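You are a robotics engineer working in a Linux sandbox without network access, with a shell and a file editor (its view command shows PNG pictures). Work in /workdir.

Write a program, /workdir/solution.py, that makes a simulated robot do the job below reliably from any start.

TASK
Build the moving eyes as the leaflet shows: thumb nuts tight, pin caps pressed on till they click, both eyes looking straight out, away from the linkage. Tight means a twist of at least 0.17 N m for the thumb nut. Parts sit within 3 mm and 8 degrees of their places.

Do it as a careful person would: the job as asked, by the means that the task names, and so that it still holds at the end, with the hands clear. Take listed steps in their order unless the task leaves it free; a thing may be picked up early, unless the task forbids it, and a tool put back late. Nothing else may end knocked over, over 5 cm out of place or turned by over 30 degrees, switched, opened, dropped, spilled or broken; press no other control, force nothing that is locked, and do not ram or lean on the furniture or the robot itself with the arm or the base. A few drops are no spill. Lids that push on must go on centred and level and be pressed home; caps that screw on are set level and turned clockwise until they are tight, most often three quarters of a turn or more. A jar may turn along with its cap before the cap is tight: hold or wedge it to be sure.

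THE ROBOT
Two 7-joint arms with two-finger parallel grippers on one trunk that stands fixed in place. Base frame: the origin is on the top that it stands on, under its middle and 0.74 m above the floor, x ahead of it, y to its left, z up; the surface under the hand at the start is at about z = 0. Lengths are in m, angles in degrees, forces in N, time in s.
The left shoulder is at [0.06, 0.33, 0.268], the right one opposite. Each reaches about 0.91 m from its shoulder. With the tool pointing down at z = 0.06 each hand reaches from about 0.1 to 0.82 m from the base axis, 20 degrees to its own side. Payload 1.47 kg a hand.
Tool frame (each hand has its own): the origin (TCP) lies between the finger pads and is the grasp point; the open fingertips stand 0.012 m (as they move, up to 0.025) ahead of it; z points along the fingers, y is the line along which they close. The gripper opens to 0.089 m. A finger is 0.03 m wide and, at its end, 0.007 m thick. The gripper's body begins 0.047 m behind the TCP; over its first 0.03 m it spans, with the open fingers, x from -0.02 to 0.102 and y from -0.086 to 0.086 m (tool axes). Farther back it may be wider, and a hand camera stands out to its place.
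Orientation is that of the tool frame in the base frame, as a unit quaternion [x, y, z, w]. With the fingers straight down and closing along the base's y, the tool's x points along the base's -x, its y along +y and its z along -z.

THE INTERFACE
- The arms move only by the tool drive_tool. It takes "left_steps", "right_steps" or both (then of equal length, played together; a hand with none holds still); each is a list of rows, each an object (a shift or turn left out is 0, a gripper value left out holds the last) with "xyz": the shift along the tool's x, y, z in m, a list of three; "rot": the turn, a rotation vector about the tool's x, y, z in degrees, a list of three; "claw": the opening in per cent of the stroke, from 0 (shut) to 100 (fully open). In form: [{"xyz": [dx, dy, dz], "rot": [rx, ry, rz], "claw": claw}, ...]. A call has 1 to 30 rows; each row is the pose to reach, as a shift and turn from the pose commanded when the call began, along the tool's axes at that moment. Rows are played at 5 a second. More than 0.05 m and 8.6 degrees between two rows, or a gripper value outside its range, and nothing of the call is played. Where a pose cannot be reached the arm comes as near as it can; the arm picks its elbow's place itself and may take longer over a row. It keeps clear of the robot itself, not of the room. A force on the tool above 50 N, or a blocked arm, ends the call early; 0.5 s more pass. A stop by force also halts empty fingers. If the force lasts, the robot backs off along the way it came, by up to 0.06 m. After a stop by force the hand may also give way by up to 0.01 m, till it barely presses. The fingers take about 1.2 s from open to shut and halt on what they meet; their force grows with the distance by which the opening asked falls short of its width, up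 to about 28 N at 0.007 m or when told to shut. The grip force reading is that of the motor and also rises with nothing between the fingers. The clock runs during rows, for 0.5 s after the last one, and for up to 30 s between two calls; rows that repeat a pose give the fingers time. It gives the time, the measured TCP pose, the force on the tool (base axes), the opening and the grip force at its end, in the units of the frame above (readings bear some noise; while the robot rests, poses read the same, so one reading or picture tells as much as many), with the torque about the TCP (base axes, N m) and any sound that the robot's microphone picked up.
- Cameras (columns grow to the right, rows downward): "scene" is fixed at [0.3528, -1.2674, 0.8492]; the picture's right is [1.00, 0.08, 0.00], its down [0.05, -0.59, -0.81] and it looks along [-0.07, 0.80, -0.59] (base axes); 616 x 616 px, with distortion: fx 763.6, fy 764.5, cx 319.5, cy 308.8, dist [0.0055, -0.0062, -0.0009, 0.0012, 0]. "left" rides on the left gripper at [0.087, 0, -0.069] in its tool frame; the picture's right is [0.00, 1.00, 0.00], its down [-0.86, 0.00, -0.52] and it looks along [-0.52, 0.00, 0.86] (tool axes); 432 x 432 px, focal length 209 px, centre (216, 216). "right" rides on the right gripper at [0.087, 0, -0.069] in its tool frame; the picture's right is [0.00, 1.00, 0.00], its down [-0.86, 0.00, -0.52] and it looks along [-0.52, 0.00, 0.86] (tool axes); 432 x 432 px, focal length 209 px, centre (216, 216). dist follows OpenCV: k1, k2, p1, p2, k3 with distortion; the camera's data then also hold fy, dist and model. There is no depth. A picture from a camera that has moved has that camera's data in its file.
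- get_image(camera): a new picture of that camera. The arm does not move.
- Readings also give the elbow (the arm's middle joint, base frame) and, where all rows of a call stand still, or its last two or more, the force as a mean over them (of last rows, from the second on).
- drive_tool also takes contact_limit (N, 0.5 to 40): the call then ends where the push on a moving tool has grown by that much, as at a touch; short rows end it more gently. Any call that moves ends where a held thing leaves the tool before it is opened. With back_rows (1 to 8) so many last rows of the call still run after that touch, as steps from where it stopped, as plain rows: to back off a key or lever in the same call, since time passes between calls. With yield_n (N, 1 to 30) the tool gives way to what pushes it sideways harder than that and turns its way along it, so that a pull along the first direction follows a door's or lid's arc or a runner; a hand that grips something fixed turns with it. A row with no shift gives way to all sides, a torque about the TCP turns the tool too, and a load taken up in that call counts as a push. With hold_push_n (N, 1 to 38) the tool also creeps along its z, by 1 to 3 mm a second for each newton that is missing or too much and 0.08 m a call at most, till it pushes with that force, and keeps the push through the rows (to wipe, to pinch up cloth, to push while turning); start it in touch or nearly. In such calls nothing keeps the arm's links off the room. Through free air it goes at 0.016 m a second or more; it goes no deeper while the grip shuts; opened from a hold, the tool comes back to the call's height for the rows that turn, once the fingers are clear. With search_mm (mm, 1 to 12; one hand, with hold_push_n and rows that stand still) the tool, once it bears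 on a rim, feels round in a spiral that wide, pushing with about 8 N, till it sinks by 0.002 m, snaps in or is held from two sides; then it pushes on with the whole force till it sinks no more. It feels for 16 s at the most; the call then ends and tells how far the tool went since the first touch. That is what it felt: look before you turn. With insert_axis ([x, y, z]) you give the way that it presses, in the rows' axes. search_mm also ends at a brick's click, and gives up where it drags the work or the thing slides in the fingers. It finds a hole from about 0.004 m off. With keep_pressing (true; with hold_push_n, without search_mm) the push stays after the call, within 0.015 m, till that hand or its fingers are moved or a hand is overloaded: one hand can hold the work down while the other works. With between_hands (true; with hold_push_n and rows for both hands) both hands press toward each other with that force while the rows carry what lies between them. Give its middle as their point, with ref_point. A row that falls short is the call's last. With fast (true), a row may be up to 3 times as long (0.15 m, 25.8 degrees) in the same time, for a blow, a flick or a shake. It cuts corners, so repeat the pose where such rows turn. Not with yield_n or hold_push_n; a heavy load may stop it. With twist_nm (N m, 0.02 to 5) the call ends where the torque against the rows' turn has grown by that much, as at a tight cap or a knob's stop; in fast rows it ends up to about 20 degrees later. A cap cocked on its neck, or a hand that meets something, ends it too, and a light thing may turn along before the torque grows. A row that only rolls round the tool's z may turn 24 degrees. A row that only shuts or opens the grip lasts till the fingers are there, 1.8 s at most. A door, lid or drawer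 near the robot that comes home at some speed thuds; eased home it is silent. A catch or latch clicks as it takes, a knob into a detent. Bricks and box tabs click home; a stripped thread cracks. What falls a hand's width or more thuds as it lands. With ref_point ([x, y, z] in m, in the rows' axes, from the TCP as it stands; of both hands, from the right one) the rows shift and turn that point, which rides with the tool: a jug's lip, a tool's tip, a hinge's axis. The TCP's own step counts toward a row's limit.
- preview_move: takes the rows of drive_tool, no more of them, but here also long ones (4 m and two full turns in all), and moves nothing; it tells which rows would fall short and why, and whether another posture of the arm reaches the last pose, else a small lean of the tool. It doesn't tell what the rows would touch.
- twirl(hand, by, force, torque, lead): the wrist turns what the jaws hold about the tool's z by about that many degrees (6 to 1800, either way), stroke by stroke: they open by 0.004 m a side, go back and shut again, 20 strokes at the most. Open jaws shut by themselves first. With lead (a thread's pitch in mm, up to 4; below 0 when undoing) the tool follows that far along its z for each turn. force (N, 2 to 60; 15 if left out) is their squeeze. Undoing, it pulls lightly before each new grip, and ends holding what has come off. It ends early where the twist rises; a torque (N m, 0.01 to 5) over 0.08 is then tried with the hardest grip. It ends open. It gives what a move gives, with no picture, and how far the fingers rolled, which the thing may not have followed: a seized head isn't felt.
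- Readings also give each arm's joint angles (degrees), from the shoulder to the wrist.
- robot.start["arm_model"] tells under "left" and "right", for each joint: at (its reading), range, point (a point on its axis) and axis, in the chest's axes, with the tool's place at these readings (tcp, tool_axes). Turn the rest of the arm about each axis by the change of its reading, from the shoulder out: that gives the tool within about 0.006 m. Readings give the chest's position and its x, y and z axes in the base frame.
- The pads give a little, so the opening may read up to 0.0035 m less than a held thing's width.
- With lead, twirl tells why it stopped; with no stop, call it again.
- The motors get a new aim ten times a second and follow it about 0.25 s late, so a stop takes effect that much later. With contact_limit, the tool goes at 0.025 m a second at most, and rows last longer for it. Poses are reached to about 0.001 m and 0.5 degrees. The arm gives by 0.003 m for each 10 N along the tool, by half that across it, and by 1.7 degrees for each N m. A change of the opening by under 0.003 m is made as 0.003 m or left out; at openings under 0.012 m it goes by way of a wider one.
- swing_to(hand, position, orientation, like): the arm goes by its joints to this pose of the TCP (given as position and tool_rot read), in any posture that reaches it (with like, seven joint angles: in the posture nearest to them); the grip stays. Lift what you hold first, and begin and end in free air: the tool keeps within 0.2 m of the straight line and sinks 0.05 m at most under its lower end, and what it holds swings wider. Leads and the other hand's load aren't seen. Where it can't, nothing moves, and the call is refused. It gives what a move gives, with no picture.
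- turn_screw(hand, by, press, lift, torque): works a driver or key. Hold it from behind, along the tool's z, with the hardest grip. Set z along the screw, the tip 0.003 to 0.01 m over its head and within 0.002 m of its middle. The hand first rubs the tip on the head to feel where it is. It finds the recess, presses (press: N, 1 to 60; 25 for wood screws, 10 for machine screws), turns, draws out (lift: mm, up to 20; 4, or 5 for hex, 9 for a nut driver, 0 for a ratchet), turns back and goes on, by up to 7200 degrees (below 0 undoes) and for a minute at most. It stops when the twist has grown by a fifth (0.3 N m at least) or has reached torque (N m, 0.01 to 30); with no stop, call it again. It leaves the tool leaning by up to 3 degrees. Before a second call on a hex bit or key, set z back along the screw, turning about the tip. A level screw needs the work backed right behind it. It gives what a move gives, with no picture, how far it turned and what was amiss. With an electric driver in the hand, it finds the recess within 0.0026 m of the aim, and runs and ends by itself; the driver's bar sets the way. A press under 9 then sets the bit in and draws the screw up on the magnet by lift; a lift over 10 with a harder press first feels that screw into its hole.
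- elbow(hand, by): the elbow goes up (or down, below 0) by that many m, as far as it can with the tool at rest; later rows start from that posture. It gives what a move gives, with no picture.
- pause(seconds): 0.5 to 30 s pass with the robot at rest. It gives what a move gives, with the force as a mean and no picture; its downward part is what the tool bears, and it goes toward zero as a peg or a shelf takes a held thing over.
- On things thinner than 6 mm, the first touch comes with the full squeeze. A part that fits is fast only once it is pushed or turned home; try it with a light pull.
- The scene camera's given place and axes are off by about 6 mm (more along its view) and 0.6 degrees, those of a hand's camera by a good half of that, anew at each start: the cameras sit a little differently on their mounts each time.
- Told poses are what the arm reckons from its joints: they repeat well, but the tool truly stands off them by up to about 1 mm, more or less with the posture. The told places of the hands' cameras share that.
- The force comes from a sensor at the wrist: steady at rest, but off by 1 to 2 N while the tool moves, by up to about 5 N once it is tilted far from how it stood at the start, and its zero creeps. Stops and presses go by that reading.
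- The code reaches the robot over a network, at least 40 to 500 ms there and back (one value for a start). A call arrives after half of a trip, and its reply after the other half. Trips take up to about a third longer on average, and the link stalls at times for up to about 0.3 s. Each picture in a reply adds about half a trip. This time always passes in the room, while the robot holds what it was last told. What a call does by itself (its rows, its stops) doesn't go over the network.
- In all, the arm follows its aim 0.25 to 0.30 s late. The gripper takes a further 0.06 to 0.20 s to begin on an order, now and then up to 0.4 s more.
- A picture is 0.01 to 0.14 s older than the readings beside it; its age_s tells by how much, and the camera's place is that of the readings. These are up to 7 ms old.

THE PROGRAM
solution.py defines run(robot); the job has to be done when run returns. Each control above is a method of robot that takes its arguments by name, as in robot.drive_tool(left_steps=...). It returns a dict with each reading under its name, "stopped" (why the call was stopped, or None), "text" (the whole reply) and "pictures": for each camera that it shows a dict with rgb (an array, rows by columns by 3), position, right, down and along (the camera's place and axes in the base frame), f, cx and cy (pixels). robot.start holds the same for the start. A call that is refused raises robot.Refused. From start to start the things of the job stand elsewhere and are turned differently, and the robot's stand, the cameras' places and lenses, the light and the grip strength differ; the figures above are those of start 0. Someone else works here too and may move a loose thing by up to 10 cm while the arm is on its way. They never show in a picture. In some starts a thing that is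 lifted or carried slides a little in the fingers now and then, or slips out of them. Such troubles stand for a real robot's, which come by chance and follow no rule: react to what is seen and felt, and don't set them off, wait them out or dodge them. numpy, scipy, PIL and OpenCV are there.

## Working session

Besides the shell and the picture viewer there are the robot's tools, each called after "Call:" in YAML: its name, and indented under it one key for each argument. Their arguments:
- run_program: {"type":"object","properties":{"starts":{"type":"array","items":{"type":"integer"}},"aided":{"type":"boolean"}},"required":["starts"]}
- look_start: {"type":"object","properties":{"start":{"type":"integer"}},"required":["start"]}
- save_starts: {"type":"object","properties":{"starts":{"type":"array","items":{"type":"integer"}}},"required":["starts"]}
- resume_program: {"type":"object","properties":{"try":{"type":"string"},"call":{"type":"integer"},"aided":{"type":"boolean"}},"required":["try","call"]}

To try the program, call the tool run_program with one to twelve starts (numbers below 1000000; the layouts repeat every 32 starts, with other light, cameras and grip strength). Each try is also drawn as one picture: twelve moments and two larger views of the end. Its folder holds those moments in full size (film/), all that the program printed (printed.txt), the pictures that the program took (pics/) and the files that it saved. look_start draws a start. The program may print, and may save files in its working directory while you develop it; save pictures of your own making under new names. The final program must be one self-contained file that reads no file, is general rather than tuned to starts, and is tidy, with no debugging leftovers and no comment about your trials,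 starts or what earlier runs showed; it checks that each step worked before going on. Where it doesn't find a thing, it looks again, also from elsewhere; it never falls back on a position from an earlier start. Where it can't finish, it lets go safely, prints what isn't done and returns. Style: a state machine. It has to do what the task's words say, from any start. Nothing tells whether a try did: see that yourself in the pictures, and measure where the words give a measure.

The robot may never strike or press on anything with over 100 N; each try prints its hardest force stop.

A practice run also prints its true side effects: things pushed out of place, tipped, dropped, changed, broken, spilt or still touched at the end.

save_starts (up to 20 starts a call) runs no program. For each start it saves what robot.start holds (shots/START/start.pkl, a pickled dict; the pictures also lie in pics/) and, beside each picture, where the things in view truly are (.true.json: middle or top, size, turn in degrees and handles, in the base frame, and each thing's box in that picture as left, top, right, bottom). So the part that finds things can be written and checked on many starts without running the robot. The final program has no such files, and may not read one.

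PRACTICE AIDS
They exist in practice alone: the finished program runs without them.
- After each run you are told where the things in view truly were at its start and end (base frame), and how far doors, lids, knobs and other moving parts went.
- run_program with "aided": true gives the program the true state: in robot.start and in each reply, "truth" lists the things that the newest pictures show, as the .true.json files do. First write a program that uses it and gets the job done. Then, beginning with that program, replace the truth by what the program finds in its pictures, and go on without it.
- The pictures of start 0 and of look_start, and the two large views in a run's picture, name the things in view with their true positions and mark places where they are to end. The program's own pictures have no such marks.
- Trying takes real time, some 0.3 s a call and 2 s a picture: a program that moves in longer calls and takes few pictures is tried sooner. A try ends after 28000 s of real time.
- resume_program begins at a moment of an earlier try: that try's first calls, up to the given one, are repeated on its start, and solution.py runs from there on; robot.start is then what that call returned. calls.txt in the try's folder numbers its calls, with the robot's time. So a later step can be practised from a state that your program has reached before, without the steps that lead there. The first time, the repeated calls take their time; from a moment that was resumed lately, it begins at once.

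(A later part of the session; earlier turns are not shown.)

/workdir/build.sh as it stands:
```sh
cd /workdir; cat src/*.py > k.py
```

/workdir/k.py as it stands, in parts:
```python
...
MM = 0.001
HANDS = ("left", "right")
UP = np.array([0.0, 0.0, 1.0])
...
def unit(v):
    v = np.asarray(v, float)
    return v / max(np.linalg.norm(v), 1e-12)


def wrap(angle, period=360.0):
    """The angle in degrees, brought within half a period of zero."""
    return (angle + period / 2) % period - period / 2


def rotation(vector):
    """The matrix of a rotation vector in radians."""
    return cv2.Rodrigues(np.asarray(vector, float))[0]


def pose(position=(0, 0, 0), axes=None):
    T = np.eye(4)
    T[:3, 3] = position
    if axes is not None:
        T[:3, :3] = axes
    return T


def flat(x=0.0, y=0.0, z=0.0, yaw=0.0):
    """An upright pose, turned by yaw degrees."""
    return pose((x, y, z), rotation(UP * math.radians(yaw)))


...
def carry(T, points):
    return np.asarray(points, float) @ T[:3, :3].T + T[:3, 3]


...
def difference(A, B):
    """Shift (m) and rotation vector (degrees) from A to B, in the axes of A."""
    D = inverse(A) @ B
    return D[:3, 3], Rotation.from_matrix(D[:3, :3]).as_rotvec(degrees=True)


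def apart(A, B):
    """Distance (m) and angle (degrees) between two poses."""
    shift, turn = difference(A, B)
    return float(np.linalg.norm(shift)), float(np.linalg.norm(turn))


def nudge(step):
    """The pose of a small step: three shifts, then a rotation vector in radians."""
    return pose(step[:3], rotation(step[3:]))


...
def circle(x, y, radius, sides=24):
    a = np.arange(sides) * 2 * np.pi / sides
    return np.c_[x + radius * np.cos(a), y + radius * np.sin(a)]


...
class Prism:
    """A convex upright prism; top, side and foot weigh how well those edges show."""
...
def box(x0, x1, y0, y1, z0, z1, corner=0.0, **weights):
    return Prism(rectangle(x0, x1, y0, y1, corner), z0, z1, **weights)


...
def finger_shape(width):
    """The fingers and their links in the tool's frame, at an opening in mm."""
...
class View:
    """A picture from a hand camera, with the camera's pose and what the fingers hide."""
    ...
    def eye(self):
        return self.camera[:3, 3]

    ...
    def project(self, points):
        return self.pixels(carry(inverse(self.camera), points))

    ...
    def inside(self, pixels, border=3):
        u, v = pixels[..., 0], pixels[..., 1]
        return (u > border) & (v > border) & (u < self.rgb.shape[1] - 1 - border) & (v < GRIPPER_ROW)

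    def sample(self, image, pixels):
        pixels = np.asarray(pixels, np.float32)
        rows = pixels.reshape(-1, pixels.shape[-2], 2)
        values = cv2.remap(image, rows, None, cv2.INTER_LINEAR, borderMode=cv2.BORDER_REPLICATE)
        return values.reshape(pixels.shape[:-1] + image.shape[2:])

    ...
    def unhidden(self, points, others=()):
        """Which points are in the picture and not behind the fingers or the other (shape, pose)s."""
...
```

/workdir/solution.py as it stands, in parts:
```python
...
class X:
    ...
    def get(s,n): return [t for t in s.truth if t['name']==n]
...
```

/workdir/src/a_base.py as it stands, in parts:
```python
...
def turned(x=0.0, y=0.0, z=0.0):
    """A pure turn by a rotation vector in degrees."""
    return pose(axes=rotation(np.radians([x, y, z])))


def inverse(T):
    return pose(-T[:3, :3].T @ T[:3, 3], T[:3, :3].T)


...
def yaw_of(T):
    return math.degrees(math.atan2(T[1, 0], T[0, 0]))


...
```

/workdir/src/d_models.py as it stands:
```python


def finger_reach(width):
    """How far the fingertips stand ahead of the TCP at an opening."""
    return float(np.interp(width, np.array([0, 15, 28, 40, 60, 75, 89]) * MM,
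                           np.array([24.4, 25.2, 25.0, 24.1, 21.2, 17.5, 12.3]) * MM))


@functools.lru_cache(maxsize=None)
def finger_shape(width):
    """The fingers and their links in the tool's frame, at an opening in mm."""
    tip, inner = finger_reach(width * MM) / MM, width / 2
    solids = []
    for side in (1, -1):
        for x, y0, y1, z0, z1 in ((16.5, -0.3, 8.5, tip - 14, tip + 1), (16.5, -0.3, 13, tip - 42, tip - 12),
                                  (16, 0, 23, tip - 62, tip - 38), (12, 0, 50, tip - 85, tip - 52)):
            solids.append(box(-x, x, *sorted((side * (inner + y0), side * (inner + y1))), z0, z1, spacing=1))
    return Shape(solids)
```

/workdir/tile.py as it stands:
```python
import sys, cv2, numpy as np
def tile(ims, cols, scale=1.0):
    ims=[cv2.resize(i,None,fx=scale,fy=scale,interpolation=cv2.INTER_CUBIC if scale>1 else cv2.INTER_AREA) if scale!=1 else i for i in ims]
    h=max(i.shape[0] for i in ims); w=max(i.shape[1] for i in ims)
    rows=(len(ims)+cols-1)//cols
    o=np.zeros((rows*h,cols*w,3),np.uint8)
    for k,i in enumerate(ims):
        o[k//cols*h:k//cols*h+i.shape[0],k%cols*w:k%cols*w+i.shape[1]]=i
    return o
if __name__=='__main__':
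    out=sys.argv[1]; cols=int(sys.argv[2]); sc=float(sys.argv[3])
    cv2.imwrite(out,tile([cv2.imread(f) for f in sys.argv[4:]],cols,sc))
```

Call:
run_program:
  starts: [26]
  aided: true

```text
start 26: the program ran to its end; ended at 49 s after 28 calls; force stops 0; side effects: none; picture: runs/010_start26/film.png
truly, at the start (base frame, m): eye drive plate middle [0.296, -0.199, 0.024], turned -90.0 degrees; white spacer middle [0.171, -0.088, 0.009], turned 73.0 degrees; blue eye lever middle [0.403, 0.143, 0.013], turned -32.0 degrees; eyeball middle [0.513, 0.103, 0.017], turned -172.0 degrees; white spacer middle [0.369, -0.031, 0.009], turned -146.0 degrees; blue eye lever middle [0.201, 0.013, 0.013], turned -160.0 degrees; eyeball middle [0.434, -0.171, 0.017], turned -21.0 degrees; gear motor middle [0.163, -0.221, 0.017], turned -113.0 degrees; motor strap middle [0.35, -0.394, 0.004], turned 63.0 degrees; orange crank wheel middle [0.261, -0.455, 0.014], turned -4.0 degrees; red tie bar middle [0.437, -0.079, 0.012], turned -82.0 degrees; green link middle [0.257, -0.359, 0.004], turned -25.0 degrees; thumb nut middle [0.445, -0.41, 0.007], turned -81.0 degrees; thumb nut middle [0.421, -0.304, 0.007], turned -92.0 degrees; pin cap middle [0.33, 0.012, 0.007], turned 96.0 degrees; pin cap middle [0.464, 0.055, 0.007], turned -13.0 degrees
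truly, at the end (base frame, m): eye drive plate middle [0.296, -0.199, 0.024], turned -90.0 degrees; white spacer middle [0.171, -0.088, 0.009], turned 73.0 degrees; blue eye lever middle [0.403, 0.143, 0.013], turned -32.0 degrees; eyeball middle [0.513, 0.103, 0.017], turned -172.0 degrees; white spacer middle [0.369, -0.031, 0.009], turned -146.0 degrees; blue eye lever middle [0.201, 0.013, 0.013], turned -160.0 degrees; eyeball middle [0.434, -0.171, 0.017], turned -21.0 degrees; gear motor middle [0.163, -0.221, 0.017], turned -113.0 degrees; motor strap middle [0.35, -0.394, 0.004], turned 63.0 degrees; orange crank wheel middle [0.261, -0.455, 0.014], turned -4.0 degrees; red tie bar middle [0.437, -0.079, 0.012], turned -82.0 degrees; green link middle [0.257, -0.359, 0.004], turned -25.0 degrees; thumb nut middle [0.445, -0.41, 0.007], turned -81.0 degrees; thumb nut middle [0.421, -0.304, 0.007], turned -92.0 degrees; pin cap middle [0.33, 0.012, 0.007], turned 96.0 degrees; pin cap middle [0.464, 0.055, 0.007], turned -13.0 degrees
ith the tool turned by [-14.0, 6.0, 0.0] degrees about the base axes) ['right hand would fall short', 'truth', 'pictures']
(0.261, -0.455, 0.027, -4) every row is in reach ['every row is in reach', 'truth', 'pictures']
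(0.257, -0.359, 0.027, 155) every row is in reach ['every row is in reach', 'truth', 'pictures']
(0.178, -0.39, 0.027, 90) right hand would fall short: row 2 (row 2: the arm would meet the robot's body; short by 0.1 m and 0.0 degrees; no clear posture reaches the last pose from here; it does with the tool turned by [11.0, 11.0, 0.0] degrees about the base axes) ['right hand would fall short', 'truth', 'pictures']
(0.05, -0.059, 0.027, 150) every row is in reach ['every row is in reach', 'truth', 'pictures']
elbow [-24. -19.  30. 151.  13.  46. 115.] [  5. -17.   0. 152.  -0.  45. 125.] [0.0, 0.0] None 33.5 [0.024, -0.2848, 0.5599]
t: 33.5
left_position: [0.1996, 0.6, 0.3299]
left_tool_rot: [0.0, 1.0, 0.0, 0.0]
left_ft_force: [0.0, 0.0, -0.1]
left_torque: [-0.01, 0.0, 0.0]
left_grip_width: 0.0888
left_gripper_force: 0.0
left_joi
swung [ 23. -28.   1. 148.   0.  60. 144.] [ 24. -28.   0. 148.  -0.  60. 144.] [0.0, 0.0] None 47.5 [-0.026, 0.3659, 0.5511]
(0.163, -0.221, 0.027, -113) left hand would fall short: row 1, 2 (row 1: the arm would meet the other arm; short by 0.037 m and 4.0 degrees; no clear posture reaches the last pose from here; it does with the tool turned by [6.0, 14.0, 0.0] degrees about the base axes)
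(0.163, -0.221, 0.027, 67) left hand would fall short: row 1, 2 (row 1: the arm would meet the robot's body; short by 0.286 m and 78.0 degrees; no clear posture reaches the last pose from here; it does with the tool turned by [-14.0, 6.0, 0.0] degrees about the base axes)
(0.261, -0.455, 0.027, -4) left hand would fall short: row 1, 2 (row 1: the arm would meet the robot's body; short by 0.307 m and 26.0 degrees; no clear posture reaches the last pose from here)
(0.257, -0.359, 0.027, -25) left hand would fall short: row 1, 2 (row 1: the arm would meet the robot's body; short by 0.174 m and 11.0 degrees; another posture of the arm reaches the last pose)
(0.178, -0.39, 0.027, -120) left hand would fall short: row 1, 2 (row 1: the arm would meet the other arm; short by 0.155 m and 15.0 degrees; no clear posture reaches the last pose from here)
(0.05, -0.059, 0.027, -150) left hand would fall short: row 2 (row 2: the arm would meet the robot's body; short by 0.089 m and 0.0 degrees; no clear posture reaches the last pose from here)
```

```bash
cd /workdir; cat runs/010_start26/printed.txt | head -22 | cut -c1-260
```

```text
park [  53.  -92.  -35.  122.  -55.  135. -171.] [-63. -34.   0. 131.   0.  83. 117.] [0.0, 0.0] None 4.3 [-0.093, 0.5829, 0.3021]
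pre [-57. -27.  30. 127.  14.  78. 107.] [-19. -23.   0. 128.   0.  75. 121.] [0.0, 0.351] None 6.3 [0.031, -0.237, 0.549]
swung [-20. -23.   0. 128.   0.  75. 120.] [-19. -23.   0. 128.   0.  75. 121.] [0.0, 0.014] None 8.1 [-0.002, -0.3081, 0.5579]
(0.4, -0.3, 0.13, 60) [ -8. -17.  13. 151.   5.  45. 121.] [  5. -16.   0. 151.   0.  45. 125.] [0.001, 0.362] None 10.2 [0.027, -0.3131, 0.5629]
(0.4, -0.1, 0.13, 90) [  5.  -4.  29. 138.   2.  45. 122.] [ 34.  -3.   0. 138.   0.  45. 124.] [0.001, 0.444] None 12.2 [0.0839, -0.302, 0.5631]
(0.3, 0.1, 0.13, 140) [ 22.  14.  40. 120. -12.  50. 110.] [ 61.  11.   0. 120.  -0.  49. 101.] [0.001, 0.371] None 14.4 [0.1509, -0.256, 0.542]
(0.3, -0.1, 0.13, 200) [ 17. -21.  27. 153.  14.  46.  13.] [ 44. -18.   0. 153.   0.  45.  24.] [0.001, 0.64] None 16.9 [-0.0041, -0.324, 0.5589]
(0.35, -0.4, 0.13, 260) [  5. -27. -19. 159. -12.  48. -84.] [-14. -26.   0. 159.   0.  47. -94.] [0.002, 0.388] None 19.7 [-0.029, -0.3551, 0.5511]
(0.35, -0.4, 0.13, 140) [-16. -26.   3. 159.   2.  47.  26.] [-14. -26.   0. 159.   0.  47.  26.] [0.001, 0.366] None 23.5 [-0.0169, -0.305, 0.5551]
(0.2, -0.1, 0.13, 140) [ 19. -43.  42. 162.  33.  57.  73.] [ 59. -33.   0. 164.   0.  49.  99.] [0.002, 0.257] None 26.1 [-0.115, -0.352, 0.508]
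(0.2, -0.1, 0.06, 140) [ 15. -28.  52. 167.  37.  37.  72.] [ 59. -19.   0. 169.   0.  31.  99.] [0.0, 0.281] None 27.4 [-0.0541, -0.3181, 0.5431]
(0.4, -0.3, 0.13, 60) [-36. -22.  41. 151.  19.  47. 110.] [  5. -16.   0. 151.   0.  45. 125.] [0.002, 0.426] None 30.4 [0.0231, -0.2609, 0.555]
(0.163, -0.221, 0.027, -113) right hand would fall short: row 1, 2 (row 1: the arm would meet the robot's body; short by 0.113 m and 78.0 degrees; another posture of the arm reaches the last pose) ['right hand would fall short', 'truth', 'pictures']
(0.163, -0.221, 0.027, 67) right hand would fall short: row 1, 2 (row 1: the arm would meet the robot's body; short by 0.023 m and 1.0 degrees; no clear posture reaches the last pose from here; it does with the tool turned by [-14.0, 6.0, 0.0] degrees about th
(0.261, -0.455, 0.027, -4) every row is in reach ['every row is in reach', 'truth', 'pictures']
(0.257, -0.359, 0.027, 155) every row is in reach ['every row is in reach', 'truth', 'pictures']
(0.178, -0.39, 0.027, 90) right hand would fall short: row 2 (row 2: the arm would meet the robot's body; short by 0.1 m and 0.0 degrees; no clear posture reaches the last pose from here; it does with the tool turned by [11.0, 11.0, 0.0] degrees about the base
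(0.05, -0.059, 0.027, 150) every row is in reach ['every row is in reach', 'truth', 'pictures']
elbow [-24. -19.  30. 151.  13.  46. 115.] [  5. -17.   0. 152.  -0.  45. 125.] [0.0, 0.0] None 33.5 [0.024, -0.2848, 0.5599]
t: 33.5
left_position: [0.1996, 0.6, 0.3299]
left_tool_rot: [0.0, 1.0, 0.0, 0.0]
```

```bash
cd /workdir; cat > src/b_arm.py <<'EOF'


# ---------------------------------------------------------------- arm kinematics

POLE = (np.array([[-0.02, 0, 0.0], [0.0, 0, 0.05], [-0.04, 0, 0.1], [-0.06, 0, 0.18], [-0.07, 0, 0.26],
                  [-0.08, 0, 0.34], [-0.09, 0, 0.42], [-0.1, 0, 0.5], [-0.11, 0, 0.58]]),
        np.array([0.05, 0.05, 0.04, 0.03, 0.03, 0.03, 0.03, 0.03, 0.03]))


def gap_between(first, second):
    """The least gap between two sets of spheres, each given as (centres, radii)."""
    distances = np.linalg.norm(first[0][:, None] - second[0][None], axis=2)
    return float((distances - first[1][:, None] - second[1][None]).min())


class Kinematics:
    """One arm's joint chain, from the model that the robot tells."""

    def __init__(self, model, chest):
        self.reading = np.array(model["at"], float)
        self.limits = np.array(model["range"], float)
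        self.points = carry(chest, model["point"])
        self.axes = np.array([unit(a) for a in model["axis"]]) @ chest[:3, :3].T
        axes = Rotation.from_matrix(np.array(model["tool_axes"]).T).as_matrix()
        self.tool = chest @ pose(model["tcp"], axes)
        self.shoulder = self.points[0]
        self.sense = float(np.sign(self.axes[0][2]))

    def chain(self, joints):
        """The tool's pose and each joint's point and axis at these angles."""
        T, points, axes = np.eye(4), [], []
        for point, axis, angle in zip(self.points, self.axes, np.radians(joints - self.reading)):
            points.append(T[:3, :3] @ point + T[:3, 3])
            axes.append(T[:3, :3] @ axis)
            R = rotation(axis * angle)
            T = T @ pose(point - R @ point, R)
        return T @ self.tool, np.array(points), np.array(axes)

    def polar(self, point):
        """Distance and bearing (degrees) of a point from the arm's base."""
        dx, dy = np.asarray(point)[:2] - self.shoulder[:2]
        return math.hypot(dx, dy), math.degrees(math.atan2(dy, dx))

    def solve(self, target):
        """Joint angles for a tool pose with the elbow upright; None out of reach."""
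        bearing = self.polar(carry(target, (0, 0, -0.25)))[1]
        joints = np.array([bearing * self.sense, 15, 0, 115, 0, 50, 0.0])
        T, _, axes = self.chain(joints)
        joints[6] = math.degrees(math.atan2(np.cross(T[:3, 0], target[:3, 0]) @ axes[6], T[:3, 0] @ target[:3, 0]))
        joints = self.track(joints, target, free=(0, 1, 3, 4, 5, 6), steps=25)
        if joints is not None:
            joints[6] = wrap(joints[6])
        return joints

    def track(self, joints, target, free=range(7), steps=8):
        """The joint angles that reach a pose by the least motion; None out of reach."""
        joints, free = np.array(joints, float), list(free)
        for _ in range(steps):
            T, points, axes = self.chain(joints)
            turn = cv2.Rodrigues(target[:3, :3] @ T[:3, :3].T)[0][:, 0]
            error = np.r_[target[:3, 3] - T[:3, 3], 0.3 * turn]
            if np.abs(error).max() < MM:
                return joints
            J = np.hstack([np.cross(axes, T[:3, 3] - points), 0.3 * axes])[free].T
            step = np.degrees(J.T @ np.linalg.solve(J @ J.T + 1e-4 * np.eye(6), error))
            joints[free] += step * min(1.0, 25 / np.abs(step).max())
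        return None

    def slack(self, joints):
        """Degrees left to a stretched elbow or to a limit of any joint but the last."""
        room = np.minimum(joints - self.limits[:, 0], self.limits[:, 1] - joints)
        return min(room[:6].min(), joints[3] - 24)

    def spheres(self, joints):
        """The arm as two sets of spheres: base to elbow, and forearm to fingertips."""
        T, p, axes = self.chain(joints)
        foot, shoulder, elbow, wrist = self.shoulder * [1, 1, 0], p[0], p[3], p[4]
        bend = wrist + axes[4] * ((elbow - wrist) @ axes[4])
        inner = [(foot + UP * z, 0.055) for z in (0.02, 0.08, 0.14, 0.2)]
        inner += [(shoulder, 0.065), (shoulder + 0.055 * axes[1], 0.055), (elbow, 0.085)]
        inner += [(shoulder + k * (p[2] - shoulder), 0.06) for k in (0.3, 0.55, 0.8)]
        outer = [(bend + k * (wrist - bend), 0.055) for k in (0.2, 0.4, 0.6, 0.8)] + [(wrist, 0.07)]
        hand = (((0, 0, -0.25), 0.05), ((0, 0, -0.19), 0.047), ((0, 0, -0.13), 0.055), ((0, 0.025, -0.07), 0.04),
                ((0, -0.025, -0.07), 0.04), ((0, 0, -0.02), 0.033), ((0, 0, 0.008), 0.025),
                ((0.094, 0, -0.084), 0.027), ((-0.045, 0, -0.1), 0.028))
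        outer += [(carry(T, point), radius) for point, radius in hand]
        return [(np.array([c for c, _ in part]), np.array([r for _, r in part])) for part in (inner, outer)]
EOF
cat >> src/d_models.py <<'EOF'


@functools.lru_cache(maxsize=None)
def hand_points(width):
    """Points all over the edges of the gripper, its camera and the wrist, in the tool's frame."""
    boxes = [(-26, 26, -53, 53, -90, -45), (-37, 37, -53, 53, -160, -90), (72, 115, -18, 18, -105, -60),
             (30, 90, -7, 7, -135, -90), (-62, -30, -20, 20, -125, -78)]
    solids = [box(*sizes, spacing=10 * MM) for sizes in boxes]
    solids.append(Prism(circle(0, 0, 47, 12), -295, -160, spacing=15 * MM))
    for solid in finger_shape(width).solids:
        low, high = solid.corners.min(0) / MM, solid.corners.max(0) / MM
        solids.append(box(low[0], high[0], low[1], high[1], low[2], high[2], spacing=8 * MM))
    return np.vstack([s.edges[:, :3] for s in solids] + [s.corners for s in solids])
EOF
cat > src/f_room.py <<'EOF'


# ---------------------------------------------------------------- the room

BOARD_LEAN = 61.0


def corner_points(views):
    """Points in space at the corners of the first view's picture, by matching in the others."""
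    first = views[0]
    grey = first.colour[..., 0]
    rows, columns = np.mgrid[:grey.shape[0], :grey.shape[1]]
    far = first.eye + 0.4 * first.rays(np.dstack([columns, rows])[::4, ::4].reshape(-1, 2))
    free = first.unhidden(far).reshape(grey[::4, ::4].shape).astype(np.uint8)
    free = cv2.erode(cv2.resize(free, grey.shape[::-1], interpolation=cv2.INTER_NEAREST), np.ones((13, 13), np.uint8))
    corners = cv2.goodFeaturesToTrack(grey, 500, 0.003, 5, mask=free, blockSize=5)
    if corners is None:
        return np.zeros((0, 3))
    corners = corners[:, 0]
    patches = corners[:, None] + np.mgrid[-4:5, -4:5].reshape(2, -1).T

    def normalised(values):
        values = values - values.mean(-1, keepdims=True)
        return values / np.sqrt((values ** 2).sum(-1, keepdims=True) + 0.01)

    wanted, rays = normalised(first.sample(grey, patches)), first.rays(patches)
    depths = 1 / np.linspace(1 / 0.75, 1 / 0.11, 200)
    likeness = np.array([np.min([(wanted * normalised(view.sample(view.colour[..., 0].copy(),
                                                                   view.project(first.eye + depth * rays)))).sum(1)
                                 for view in views[1:]], axis=0) for depth in depths])
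    best = likeness.argmax(0)
    rival = np.where(np.abs(np.arange(len(depths))[:, None] - best) > 12, likeness, -1).max(0)
    good = (likeness.max(0) > 0.85) & (likeness.max(0) > rival + 0.1)
    return (first.eye + depths[best, None] * first.rays(corners))[good]


def leaning_plane(points):
    """The floor frame of the plane that the leaflets lean in (y points behind them), and its points."""
    points = points[(points[:, 2] > 0.025) & (points[:, 2] < 0.27)]
    best = None, points[:0]
    for yaw in np.arange(-200, 20, 0.5):
        behind = np.array([-math.sin(math.radians(yaw)), math.cos(math.radians(yaw)), 0])
        feet = points @ behind - points[:, 2] / math.tan(math.radians(BOARD_LEAN))
        near = np.abs(feet[:, None] - feet) < 5 * MM
        if len(points) and near.sum(1).max() > len(best[1]):
            chosen = near[near.sum(1).argmax()]
            best = flat(*(behind * feet[chosen].mean()), yaw=yaw), points[chosen]
    return best
EOF
cat > src/g_rig.py <<'EOF'


# ---------------------------------------------------------------- the robot

STROKE = 0.089
NOMINAL_MOUNT = pose((0.0867, 0, -0.0694), np.array([[0, 1, 0], unit([-0.856, 0, -0.517]), unit([-0.517, 0, 0.856])]).T)


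class Trouble(Exception):
    """A step did not go as planned; the job takes stock and tries again."""


def other(hand):
    return HANDS[1 - HANDS.index(hand)]


def between(A, B, step=0.04, turn=8.0):
    """Evenly spaced poses from after A to B."""
    shift, vector = difference(A, B)
    count = max(1, math.ceil(np.linalg.norm(shift) / step), math.ceil(np.linalg.norm(vector) / turn))
    return [A @ nudge(np.r_[shift, np.radians(vector)] * k / count) for k in range(1, count + 1)]


class Rig:
    """The robot's controls, in terms of poses in the base frame."""

    def __init__(self, robot):
        self.robot, self.state = robot, robot.start
        chest = pose(robot.start["chest position"], np.array(robot.start["chest axes"]).T)
        self.arms = {hand: Kinematics(robot.start["arm_model"][hand], chest) for hand in HANDS}
        self.mounts = {hand: NOMINAL_MOUNT for hand in HANDS}

    def tool(self, hand):
        return pose(self.state[hand + "_position"], Rotation.from_quat(self.state[hand + "_tool_rot"]).as_matrix())

    def joints(self, hand):
        return np.array(self.state[hand + "_joint angles"], float)

    def width(self, hand):
        return self.state[hand + "_grip_width"]

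    def force(self, hand):
        return np.array(self.state[hand + "_ft_force"], float)

    def call(self, control, **arguments):
        try:
            self.state = getattr(self.robot, control)(**arguments)
        except self.robot.Refused as refusal:
            raise Trouble(f"{control} was refused: {refusal}") from refusal
        return self.state

    def rows(self, hand, poses):
        tool = self.tool(hand)
        return [dict(zip(("xyz", "rot"), (part.tolist() for part in difference(tool, T)))) for T in poses]

    def drive(self, hand, rows, **options):
        return self.call("drive_tool", **{hand + "_steps": rows}, **options)

    def follow(self, hand, poses, rest=2):
        """Moves through free air along closely spaced poses and comes to rest at the last."""
        for first in range(0, len(poses), 19):
            part = poses[first:first + 19]
            path = between(self.tool(hand), part[0], 0.048, 8.4) + part[1:]
            rows = self.rows(hand, path + part[-1:] * (rest if first + 19 >= len(poses) else 0))
            reply = self.drive(hand, rows[:30])
            distance, angle = apart(self.tool(hand), part[-1])
            if reply["stopped"] or distance > 0.012 or angle > 4:
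                raise Trouble(f"the {hand} hand did not get there: {reply['stopped'] or 'out of reach'}")

    def line(self, hand, T, step=0.04, rest=2):
        self.follow(hand, between(self.tool(hand), T, step), rest)

    def in_reach(self, hand, poses):
        """Asks the robot whether it could move along these poses from where it stands."""
        keep = np.unique(np.linspace(0, len(poses) - 1, 30).round().astype(int))
        try:
            reply = self.robot.preview_move(**{hand + "_steps": self.rows(hand, [poses[k] for k in keep])})
        except self.robot.Refused:
            return False
        return "fall short" not in reply["text"]

    def grip(self, hand, width):
        return self.drive(hand, [{"claw": float(np.clip(100 * width / STROKE, 0, 100))}])

    def view_of(self, hand, picture):
        axes = Rotation.from_matrix(np.array([picture[name] for name in ("right", "down", "along")]).T).as_matrix()
        tool = pose(self.tool(hand)[:3, 3], axes @ NOMINAL_MOUNT[:3, :3].T)
        view = View(picture, tool, self.mounts[hand], self.width(hand))
        view.hand, view.robot = hand, self.spheres(without=hand)
        return view

    def look(self, hand):
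        return self.view_of(hand, self.robot.get_image(camera=hand)["pictures"][hand])

    def spheres(self, without):
        """The whole robot as spheres, but for the forearm and gripper of one hand."""
        parts = [POLE, *self.arms[other(without)].spheres(self.joints(other(without))),
                 self.arms[without].spheres(self.joints(without))[0]]
        return tuple(np.concatenate(column) for column in zip(*parts))
EOF
sh build.sh
cat > rec.py <<'EOF'

# ---- development recorder
import pickle as _pickle
LOG=[]; TAG=['']
_view_of=Rig.view_of
def _rec_view(self,hand,picture):
    v=_view_of(self,hand,picture)
    LOG.append(dict(tag=TAG[0],hand=hand,pic=dict(picture),tool=v.tool,mount=v.mount,width=v.width,robot=v.robot,t=self.state['t'],truth=getattr(self.robot,'truth',None),n=getattr(self.robot,'n',0)))
    v.index=len(LOG)-1
    return v
Rig.view_of=_rec_view
class Proxy:
    def __init__(s,r):
        s._r=r; s.start=r.start; s.Refused=r.Refused; s.truth=r.start.get('truth'); s.n=0; s.calls=[]
    def __getattr__(s,name):
        f=getattr(s._r,name)
        def g(**k):
            o=f(**k); s.n+=1
            if o.get('truth'): s.truth=o['truth']
            s.calls.append((s.n,name,k,{a:b for a,b in o.items() if a!='pictures'}))
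            return o
        return g
def recorded(fn):
    def run(robot):
        p=Proxy(robot)
        try: fn(p)
        finally: _pickle.dump(dict(views=LOG,calls=p.calls,start={k:v for k,v in robot.start.items() if k!='pictures'},extra=EXTRA),open('log.pkl','wb'))
    return run
EXTRA={}
np.set_printoptions(precision=4,suppress=True,linewidth=200)
EOF
cat > e5.py <<'EOF'
@recorded
def run(robot):
    rig=Rig(robot)
    for h in HANDS:
        rig.view_of(h,robot.start['pictures'][h])
        T=rig.tool(h); back=unit((rig.arms[h].shoulder-T[:3,3])*[1,1,0])
        for k in (1,2):
            rig.line(h,pose(back*0.022*k+UP*0.015*k)@T); a=rig.tool(h)
            rig.look(h)
EOF
cat k.py rec.py e5.py > solution.py
```

```text
(no output)
```

Call:
run_program:
  starts: [0,15,20,1]
  aided: true

```text
start 0: the program ran to its end; ended at 5 s after 8 calls; force stops 0; side effects: none; picture: runs/011_start0/film.png
truly, at the start (base frame, m): eye drive plate middle [0.381, -0.175, 0.024], turned -135.0 degrees; white spacer middle [0.488, -0.27, 0.009], turned -58.0 degrees; blue eye lever middle [0.179, -0.185, 0.013], turned -145.0 degrees; eyeball middle [0.183, -0.055, 0.017], turned 155.0 degrees; white spacer middle [0.05, -0.059, 0.009], turned -84.0 degrees; blue eye lever middle [0.245, 0.13, 0.013], turned -125.0 degrees; eyeball middle [0.244, 0.042, 0.017], turned -54.0 degrees; gear motor middle [0.477, -0.338, 0.017], turned -33.0 degrees; motor strap middle [0.286, -0.379, 0.004], turned -114.0 degrees; orange crank wheel middle [0.557, -0.298, 0.014], turned -108.0 degrees; red tie bar middle [0.165, 0.056, 0.012], turned 49.0 degrees; green link middle [0.573, -0.221, 0.004], turned -27.0 degrees; thumb nut middle [0.405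, -0.476, 0.007], turned 68.0 degrees; thumb nut middle [0.71, -0.111, 0.007], turned 164.0 degrees; pin cap middle [0.189, 0.01, 0.007], turned 54.0 degrees; pin cap middle [0.381, -0.388, 0.007], turned -23.0 degrees
truly, at the end (base frame, m): eye drive plate middle [0.381, -0.175, 0.024], turned -135.0 degrees; white spacer middle [0.488, -0.27, 0.009], turned -58.0 degrees; blue eye lever middle [0.179, -0.185, 0.013], turned -145.0 degrees; eyeball middle [0.183, -0.055, 0.017], turned 155.0 degrees; white spacer middle [0.05, -0.059, 0.009], turned -84.0 degrees; blue eye lever middle [0.245, 0.13, 0.013], turned -125.0 degrees; eyeball middle [0.244, 0.042, 0.017], turned -54.0 degrees; gear motor middle [0.477, -0.338, 0.017], turned -33.0 degrees; motor strap middle [0.286, -0.379, 0.004], turned -114.0 degrees; orange crank wheel middle [0.557, -0.298, 0.014], turned -108.0 degrees; red tie bar middle [0.165, 0.056, 0.012], turned 49.0 degrees; green link middle [0.573, -0.221, 0.004], turned -27.0 degrees; thumb nut middle [0.405, -0.476, 0.007], turned 68.0 degrees; thumb nut middle [0.71, -0.111, 0.007], turned 164.0 degrees; pin cap middle [0.189, 0.01, 0.007], turned 54.0 degrees; pin cap middle [0.381, -0.388, 0.007], turned -23.0 degrees

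start 15: the program ran to its end; ended at 8 s after 8 calls; force stops 0; side effects: none; picture: runs/011_start15/film.png
truly, at the start (base frame, m): eye drive plate middle [0.296, 0.301, 0.024], turned -90.0 degrees; white spacer middle [0.159, 0.402, 0.009], turned -3.0 degrees; blue eye lever middle [0.24, 0.462, 0.013], turned 153.0 degrees; eyeball middle [0.425, 0.327, 0.017], turned -109.0 degrees; white spacer middle [0.277, 0.515, 0.009], turned -59.0 degrees; blue eye lever middle [0.346, 0.59, 0.013], turned 35.0 degrees; eyeball middle [0.212, 0.613, 0.017], turned 156.0 degrees; motor strap middle [0.428, 0.227, 0.004], turned 119.0 degrees; orange crank wheel middle [0.249, 0.118, 0.014], turned 166.0 degrees; red tie bar middle [0.541, 0.577, 0.012], turned 23.0 degrees; green link middle [0.381, 0.141, 0.004], turned 25.0 degrees; thumb nut middle [0.302, 0.072, 0.007], turned 170.0 degrees; thumb nut middle [0.418, -0.014, 0.007], turned 147.0 degrees; pin cap middle [0.317, 0.511, 0.007], turned -150.0 degrees; pin cap middle [0.196, 0.543, 0.007], turned -171.0 degrees; pin cap middle [0.178, 0.198, 0.007], turned 177.0 degrees
truly, at the end (base frame, m): eye drive plate middle [0.296, 0.301, 0.024], turned -90.0 degrees; white spacer middle [0.159, 0.402, 0.009], turned -3.0 degrees; blue eye lever middle [0.24, 0.462, 0.013], turned 153.0 degrees; eyeball middle [0.425, 0.327, 0.017], turned -109.0 degrees; white spacer middle [0.277, 0.515, 0.009], turned -59.0 degrees; blue eye lever middle [0.346, 0.59, 0.013], turned 35.0 degrees; eyeball middle [0.212, 0.613, 0.017], turned 156.0 degrees; motor strap middle [0.428, 0.227, 0.004], turned 119.0 degrees; orange crank wheel middle [0.249, 0.118, 0.014], turned 166.0 degrees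; red tie bar middle [0.541, 0.577, 0.012], turned 23.0 degrees; green link middle [0.381, 0.141, 0.004], turned 25.0 degrees; thumb nut middle [0.302, 0.072, 0.007], turned 170.0 degrees; thumb nut middle [0.418, -0.014, 0.007], turned 147.0 degrees; pin cap middle [0.317, 0.511, 0.007], turned -150.0 degrees; pin cap middle [0.196, 0.543, 0.007], turned -171.0 degrees; pin cap middle [0.178, 0.198, 0.007], turned 177.0 degrees

start 20: the program ran to its end; ended at 6 s after 8 calls; force stops 0; side effects: none; picture: runs/011_start20/film.png
truly, at the start (base frame, m): eye drive plate middle [0.182, -0.131, 0.024], turned -104.0 degrees; white spacer middle [0.3, 0.085, 0.009], turned 13.0 degrees; blue eye lever middle [0.374, -0.103, 0.013], turned -35.0 degrees; eyeball middle [0.419, -0.004, 0.017], turned -2.0 degrees; white spacer middle [0.46, 0.059, 0.009], turned 110.0 degrees; blue eye lever middle [0.272, 0.148, 0.013], turned 55.0 degrees; eyeball middle [0.409, 0.144, 0.017], turned 74.0 degrees; gear motor middle [0.263, -0.343, 0.017], turned 166.0 degrees; motor strap middle [0.365, -0.191, 0.004], turned -68.0 degrees; orange crank wheel middle [0.477, -0.079, 0.014], turned 21.0 degrees; red tie bar middle [0.303, 0.32, 0.012], turned 140.0 degrees; green link middle [0.477, -0.224, 0.004], turned -135.0 degrees; thumb nut middle [0.377, -0.264, 0.007], turned -163.0 degrees; thumb nut middle [0.56, -0.335, 0.007], turned -165.0 degrees; pin cap middle [0.571, 0.245, 0.007], turned -158.0 degrees; pin cap middle [0.337, 0.027, 0.007], turned -50.0 degrees
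truly, at the end (base frame, m): eye drive plate middle [0.182, -0.131, 0.024], turned -104.0 degrees; white spacer middle [0.3, 0.085, 0.009], turned 13.0 degrees; blue eye lever middle [0.374, -0.103, 0.013], turned -35.0 degrees; eyeball middle [0.419, -0.004, 0.017], turned -2.0 degrees; white spacer middle [0.46, 0.059, 0.009], turned 110.0 degrees; blue eye lever middle [0.272, 0.148, 0.013], turned 55.0 degrees; eyeball middle [0.409, 0.144, 0.017], turned 74.0 degrees; gear motor middle [0.263, -0.343, 0.017], turned 166.0 degrees; motor strap middle [0.365, -0.191, 0.004], turned -68.0 degrees; orange crank wheel middle [0.477, -0.079, 0.014], turned 21.0 degrees; red tie bar middle [0.303, 0.32, 0.012], turned 140.0 degrees; green link middle [0.477, -0.224, 0.004], turned -135.0 degrees; thumb nut middle [0.377, -0.264, 0.007], turned -163.0 degrees; thumb nut middle [0.56, -0.335, 0.007], turned -165.0 degrees; pin cap middle [0.571, 0.245, 0.007], turned -158.0 degrees; pin cap middle [0.337, 0.027, 0.007], turned -50.0 degrees

start 1: the program ran to its end; ended at 9 s after 8 calls; force stops 0; side effects: none; picture: runs/011_start1/film.png
truly, at the start (base frame, m): eye drive plate middle [0.35, -0.144, 0.024], turned -45.0 degrees; white spacer middle [0.187, 0.009, 0.009], turned 86.0 degrees; blue eye lever middle [0.133, -0.177, 0.013], turned 81.0 degrees; eyeball middle [0.241, -0.237, 0.017], turned 172.0 degrees; white spacer middle [0.295, 0.107, 0.009], turned -140.0 degrees; blue eye lever middle [0.111, -0.074, 0.013], turned 62.0 degrees; eyeball middle [0.258, 0.037, 0.017], turned 115.0 degrees; gear motor middle [0.568, -0.303, 0.017], turned 22.0 degrees; motor strap middle [0.609, -0.2, 0.004], turned -41.0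 degrees; orange crank wheel middle [0.242, -0.358, 0.014], turned 56.0 degrees; red tie bar middle [0.14, 0.075, 0.012], turned -125.0 degrees; green link middle [0.458, -0.056, 0.004], turned -81.0 degrees; thumb nut middle [0.481, -0.239, 0.007], turned -3.0 degrees; thumb nut middle [0.499, -0.348, 0.007], turned -10.0 degrees; pin cap middle [0.357, 0.067, 0.007], turned -130.0 degrees; pin cap middle [0.167, 0.209, 0.007], turned -164.0 degrees
truly, at the end (base frame, m): eye drive plate middle [0.35, -0.144, 0.024], turned -45.0 degrees; white spacer middle [0.187, 0.009, 0.009], turned 86.0 degrees; blue eye lever middle [0.133, -0.177, 0.013], turned 81.0 degrees; eyeball middle [0.241, -0.237, 0.017], turned 172.0 degrees; white spacer middle [0.295, 0.107, 0.009], turned -140.0 degrees; blue eye lever middle [0.111, -0.074, 0.013], turned 62.0 degrees; eyeball middle [0.258, 0.037, 0.017], turned 115.0 degrees; gear motor middle [0.568, -0.303, 0.017], turned 22.0 degrees; motor strap middle [0.609, -0.2, 0.004], turned -41.0 degrees; orange crank wheel middle [0.242, -0.358, 0.014], turned 56.0 degrees; red tie bar middle [0.14, 0.075, 0.012], turned -125.0 degrees; green link middle [0.458, -0.056, 0.004], turned -81.0 degrees; thumb nut middle [0.481, -0.239, 0.007], turned -3.0 degrees; thumb nut middle [0.499, -0.348, 0.007], turned -10.0 degrees; pin cap middle [0.357, 0.067, 0.007], turned -130.0 degrees; pin cap middle [0.167, 0.209, 0.007], turned -164.0 degrees
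```

```bash
cd /workdir; cat >> dev.py <<'EOF'
import glob
def load(d):
    D=pickle.load(open(glob.glob(d+'/log.pkl')[0],'rb')); V=[]
    for i,e in enumerate(D['views']):
        v=View(e['pic'],e['tool'],e['mount'],e['width']); v.hand=e['hand']; v.robot=e['robot']; v.tag=e['tag']; v.truth=e['truth']; v.t=e['t']; v.n=e['n']; v.index=i; V.append(v)
    return V,D
EOF
python3 - <<'EOF'
from dev import *
ims=[]
for d in sorted(glob.glob('runs/*/log.pkl'))[-4:]:
    V,D=load(d[:-8]); t=time.time()
    P=np.vstack([corner_points(V[:3]),corner_points(V[3:])]); F,Q=leaning_plane(P)
    q=carry(inverse(F),Q); A=np.c_[q[:,0],q[:,2],np.ones(len(q))]; c=np.linalg.lstsq(A,q[:,1],rcond=None)[0]
    print(d,len(P),len(Q),F[:3,3],yaw_of(F),'lean',np.degrees(np.arctan(1/c[1])),q[:,0].min(),q[:,0].max(),time.time()-t)
    B=F@turned(x=BOARD_LEAN)
    u0=q[:,0].min()-0.1
    g=np.mgrid[0:190,0:620]; pts=carry(B,np.dstack([u0+g[1]*0.002,0.34-g[0]*0.002,0*g[0]]))
    for v in (V[2],V[5]):
        px=v.project(pts); im=v.sample(v.rgb[...,::-1].copy(),px)*v.inside(px)[...,None]
        for p in carry(inverse(B),Q): cv2.circle(im,(int((p[0]-u0)/0.002),int((0.34-p[1])/0.002)),1,(0,255,0),-1)
        im[170,::4]=(0,0,255); im[20,::4]=(0,0,255); im[::4,::50]=(255,255,0)
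        ims.append(im)
cv2.imwrite('tmp/a.png',tile(ims,2,1.4))
EOF
```

```text
runs/011_start0/log.pkl 493 181 [0.215 0.231 0.   ] -43.0 lean 60.19675873319003 0.13037361154829963 0.5717469628602013 0.71787428855896
runs/011_start1/log.pkl 556 240 [0.242 0.238 0.   ] -45.5 lean 60.79009608486868 0.1363307381831014 0.9405972736555912 0.9085462093353271
runs/011_start15/log.pkl 523 87 [0.48  0.004 0.   ] -89.5 lean 60.640889529622704 -0.3848727567709801 0.3286144529792308 0.8334674835205078
runs/011_start20/log.pkl 496 203 [0.534 0.    0.   ] -90.0 lean 60.762709083185065 -0.07939318010289767 0.7704143629036009 0.9870331287384033
```

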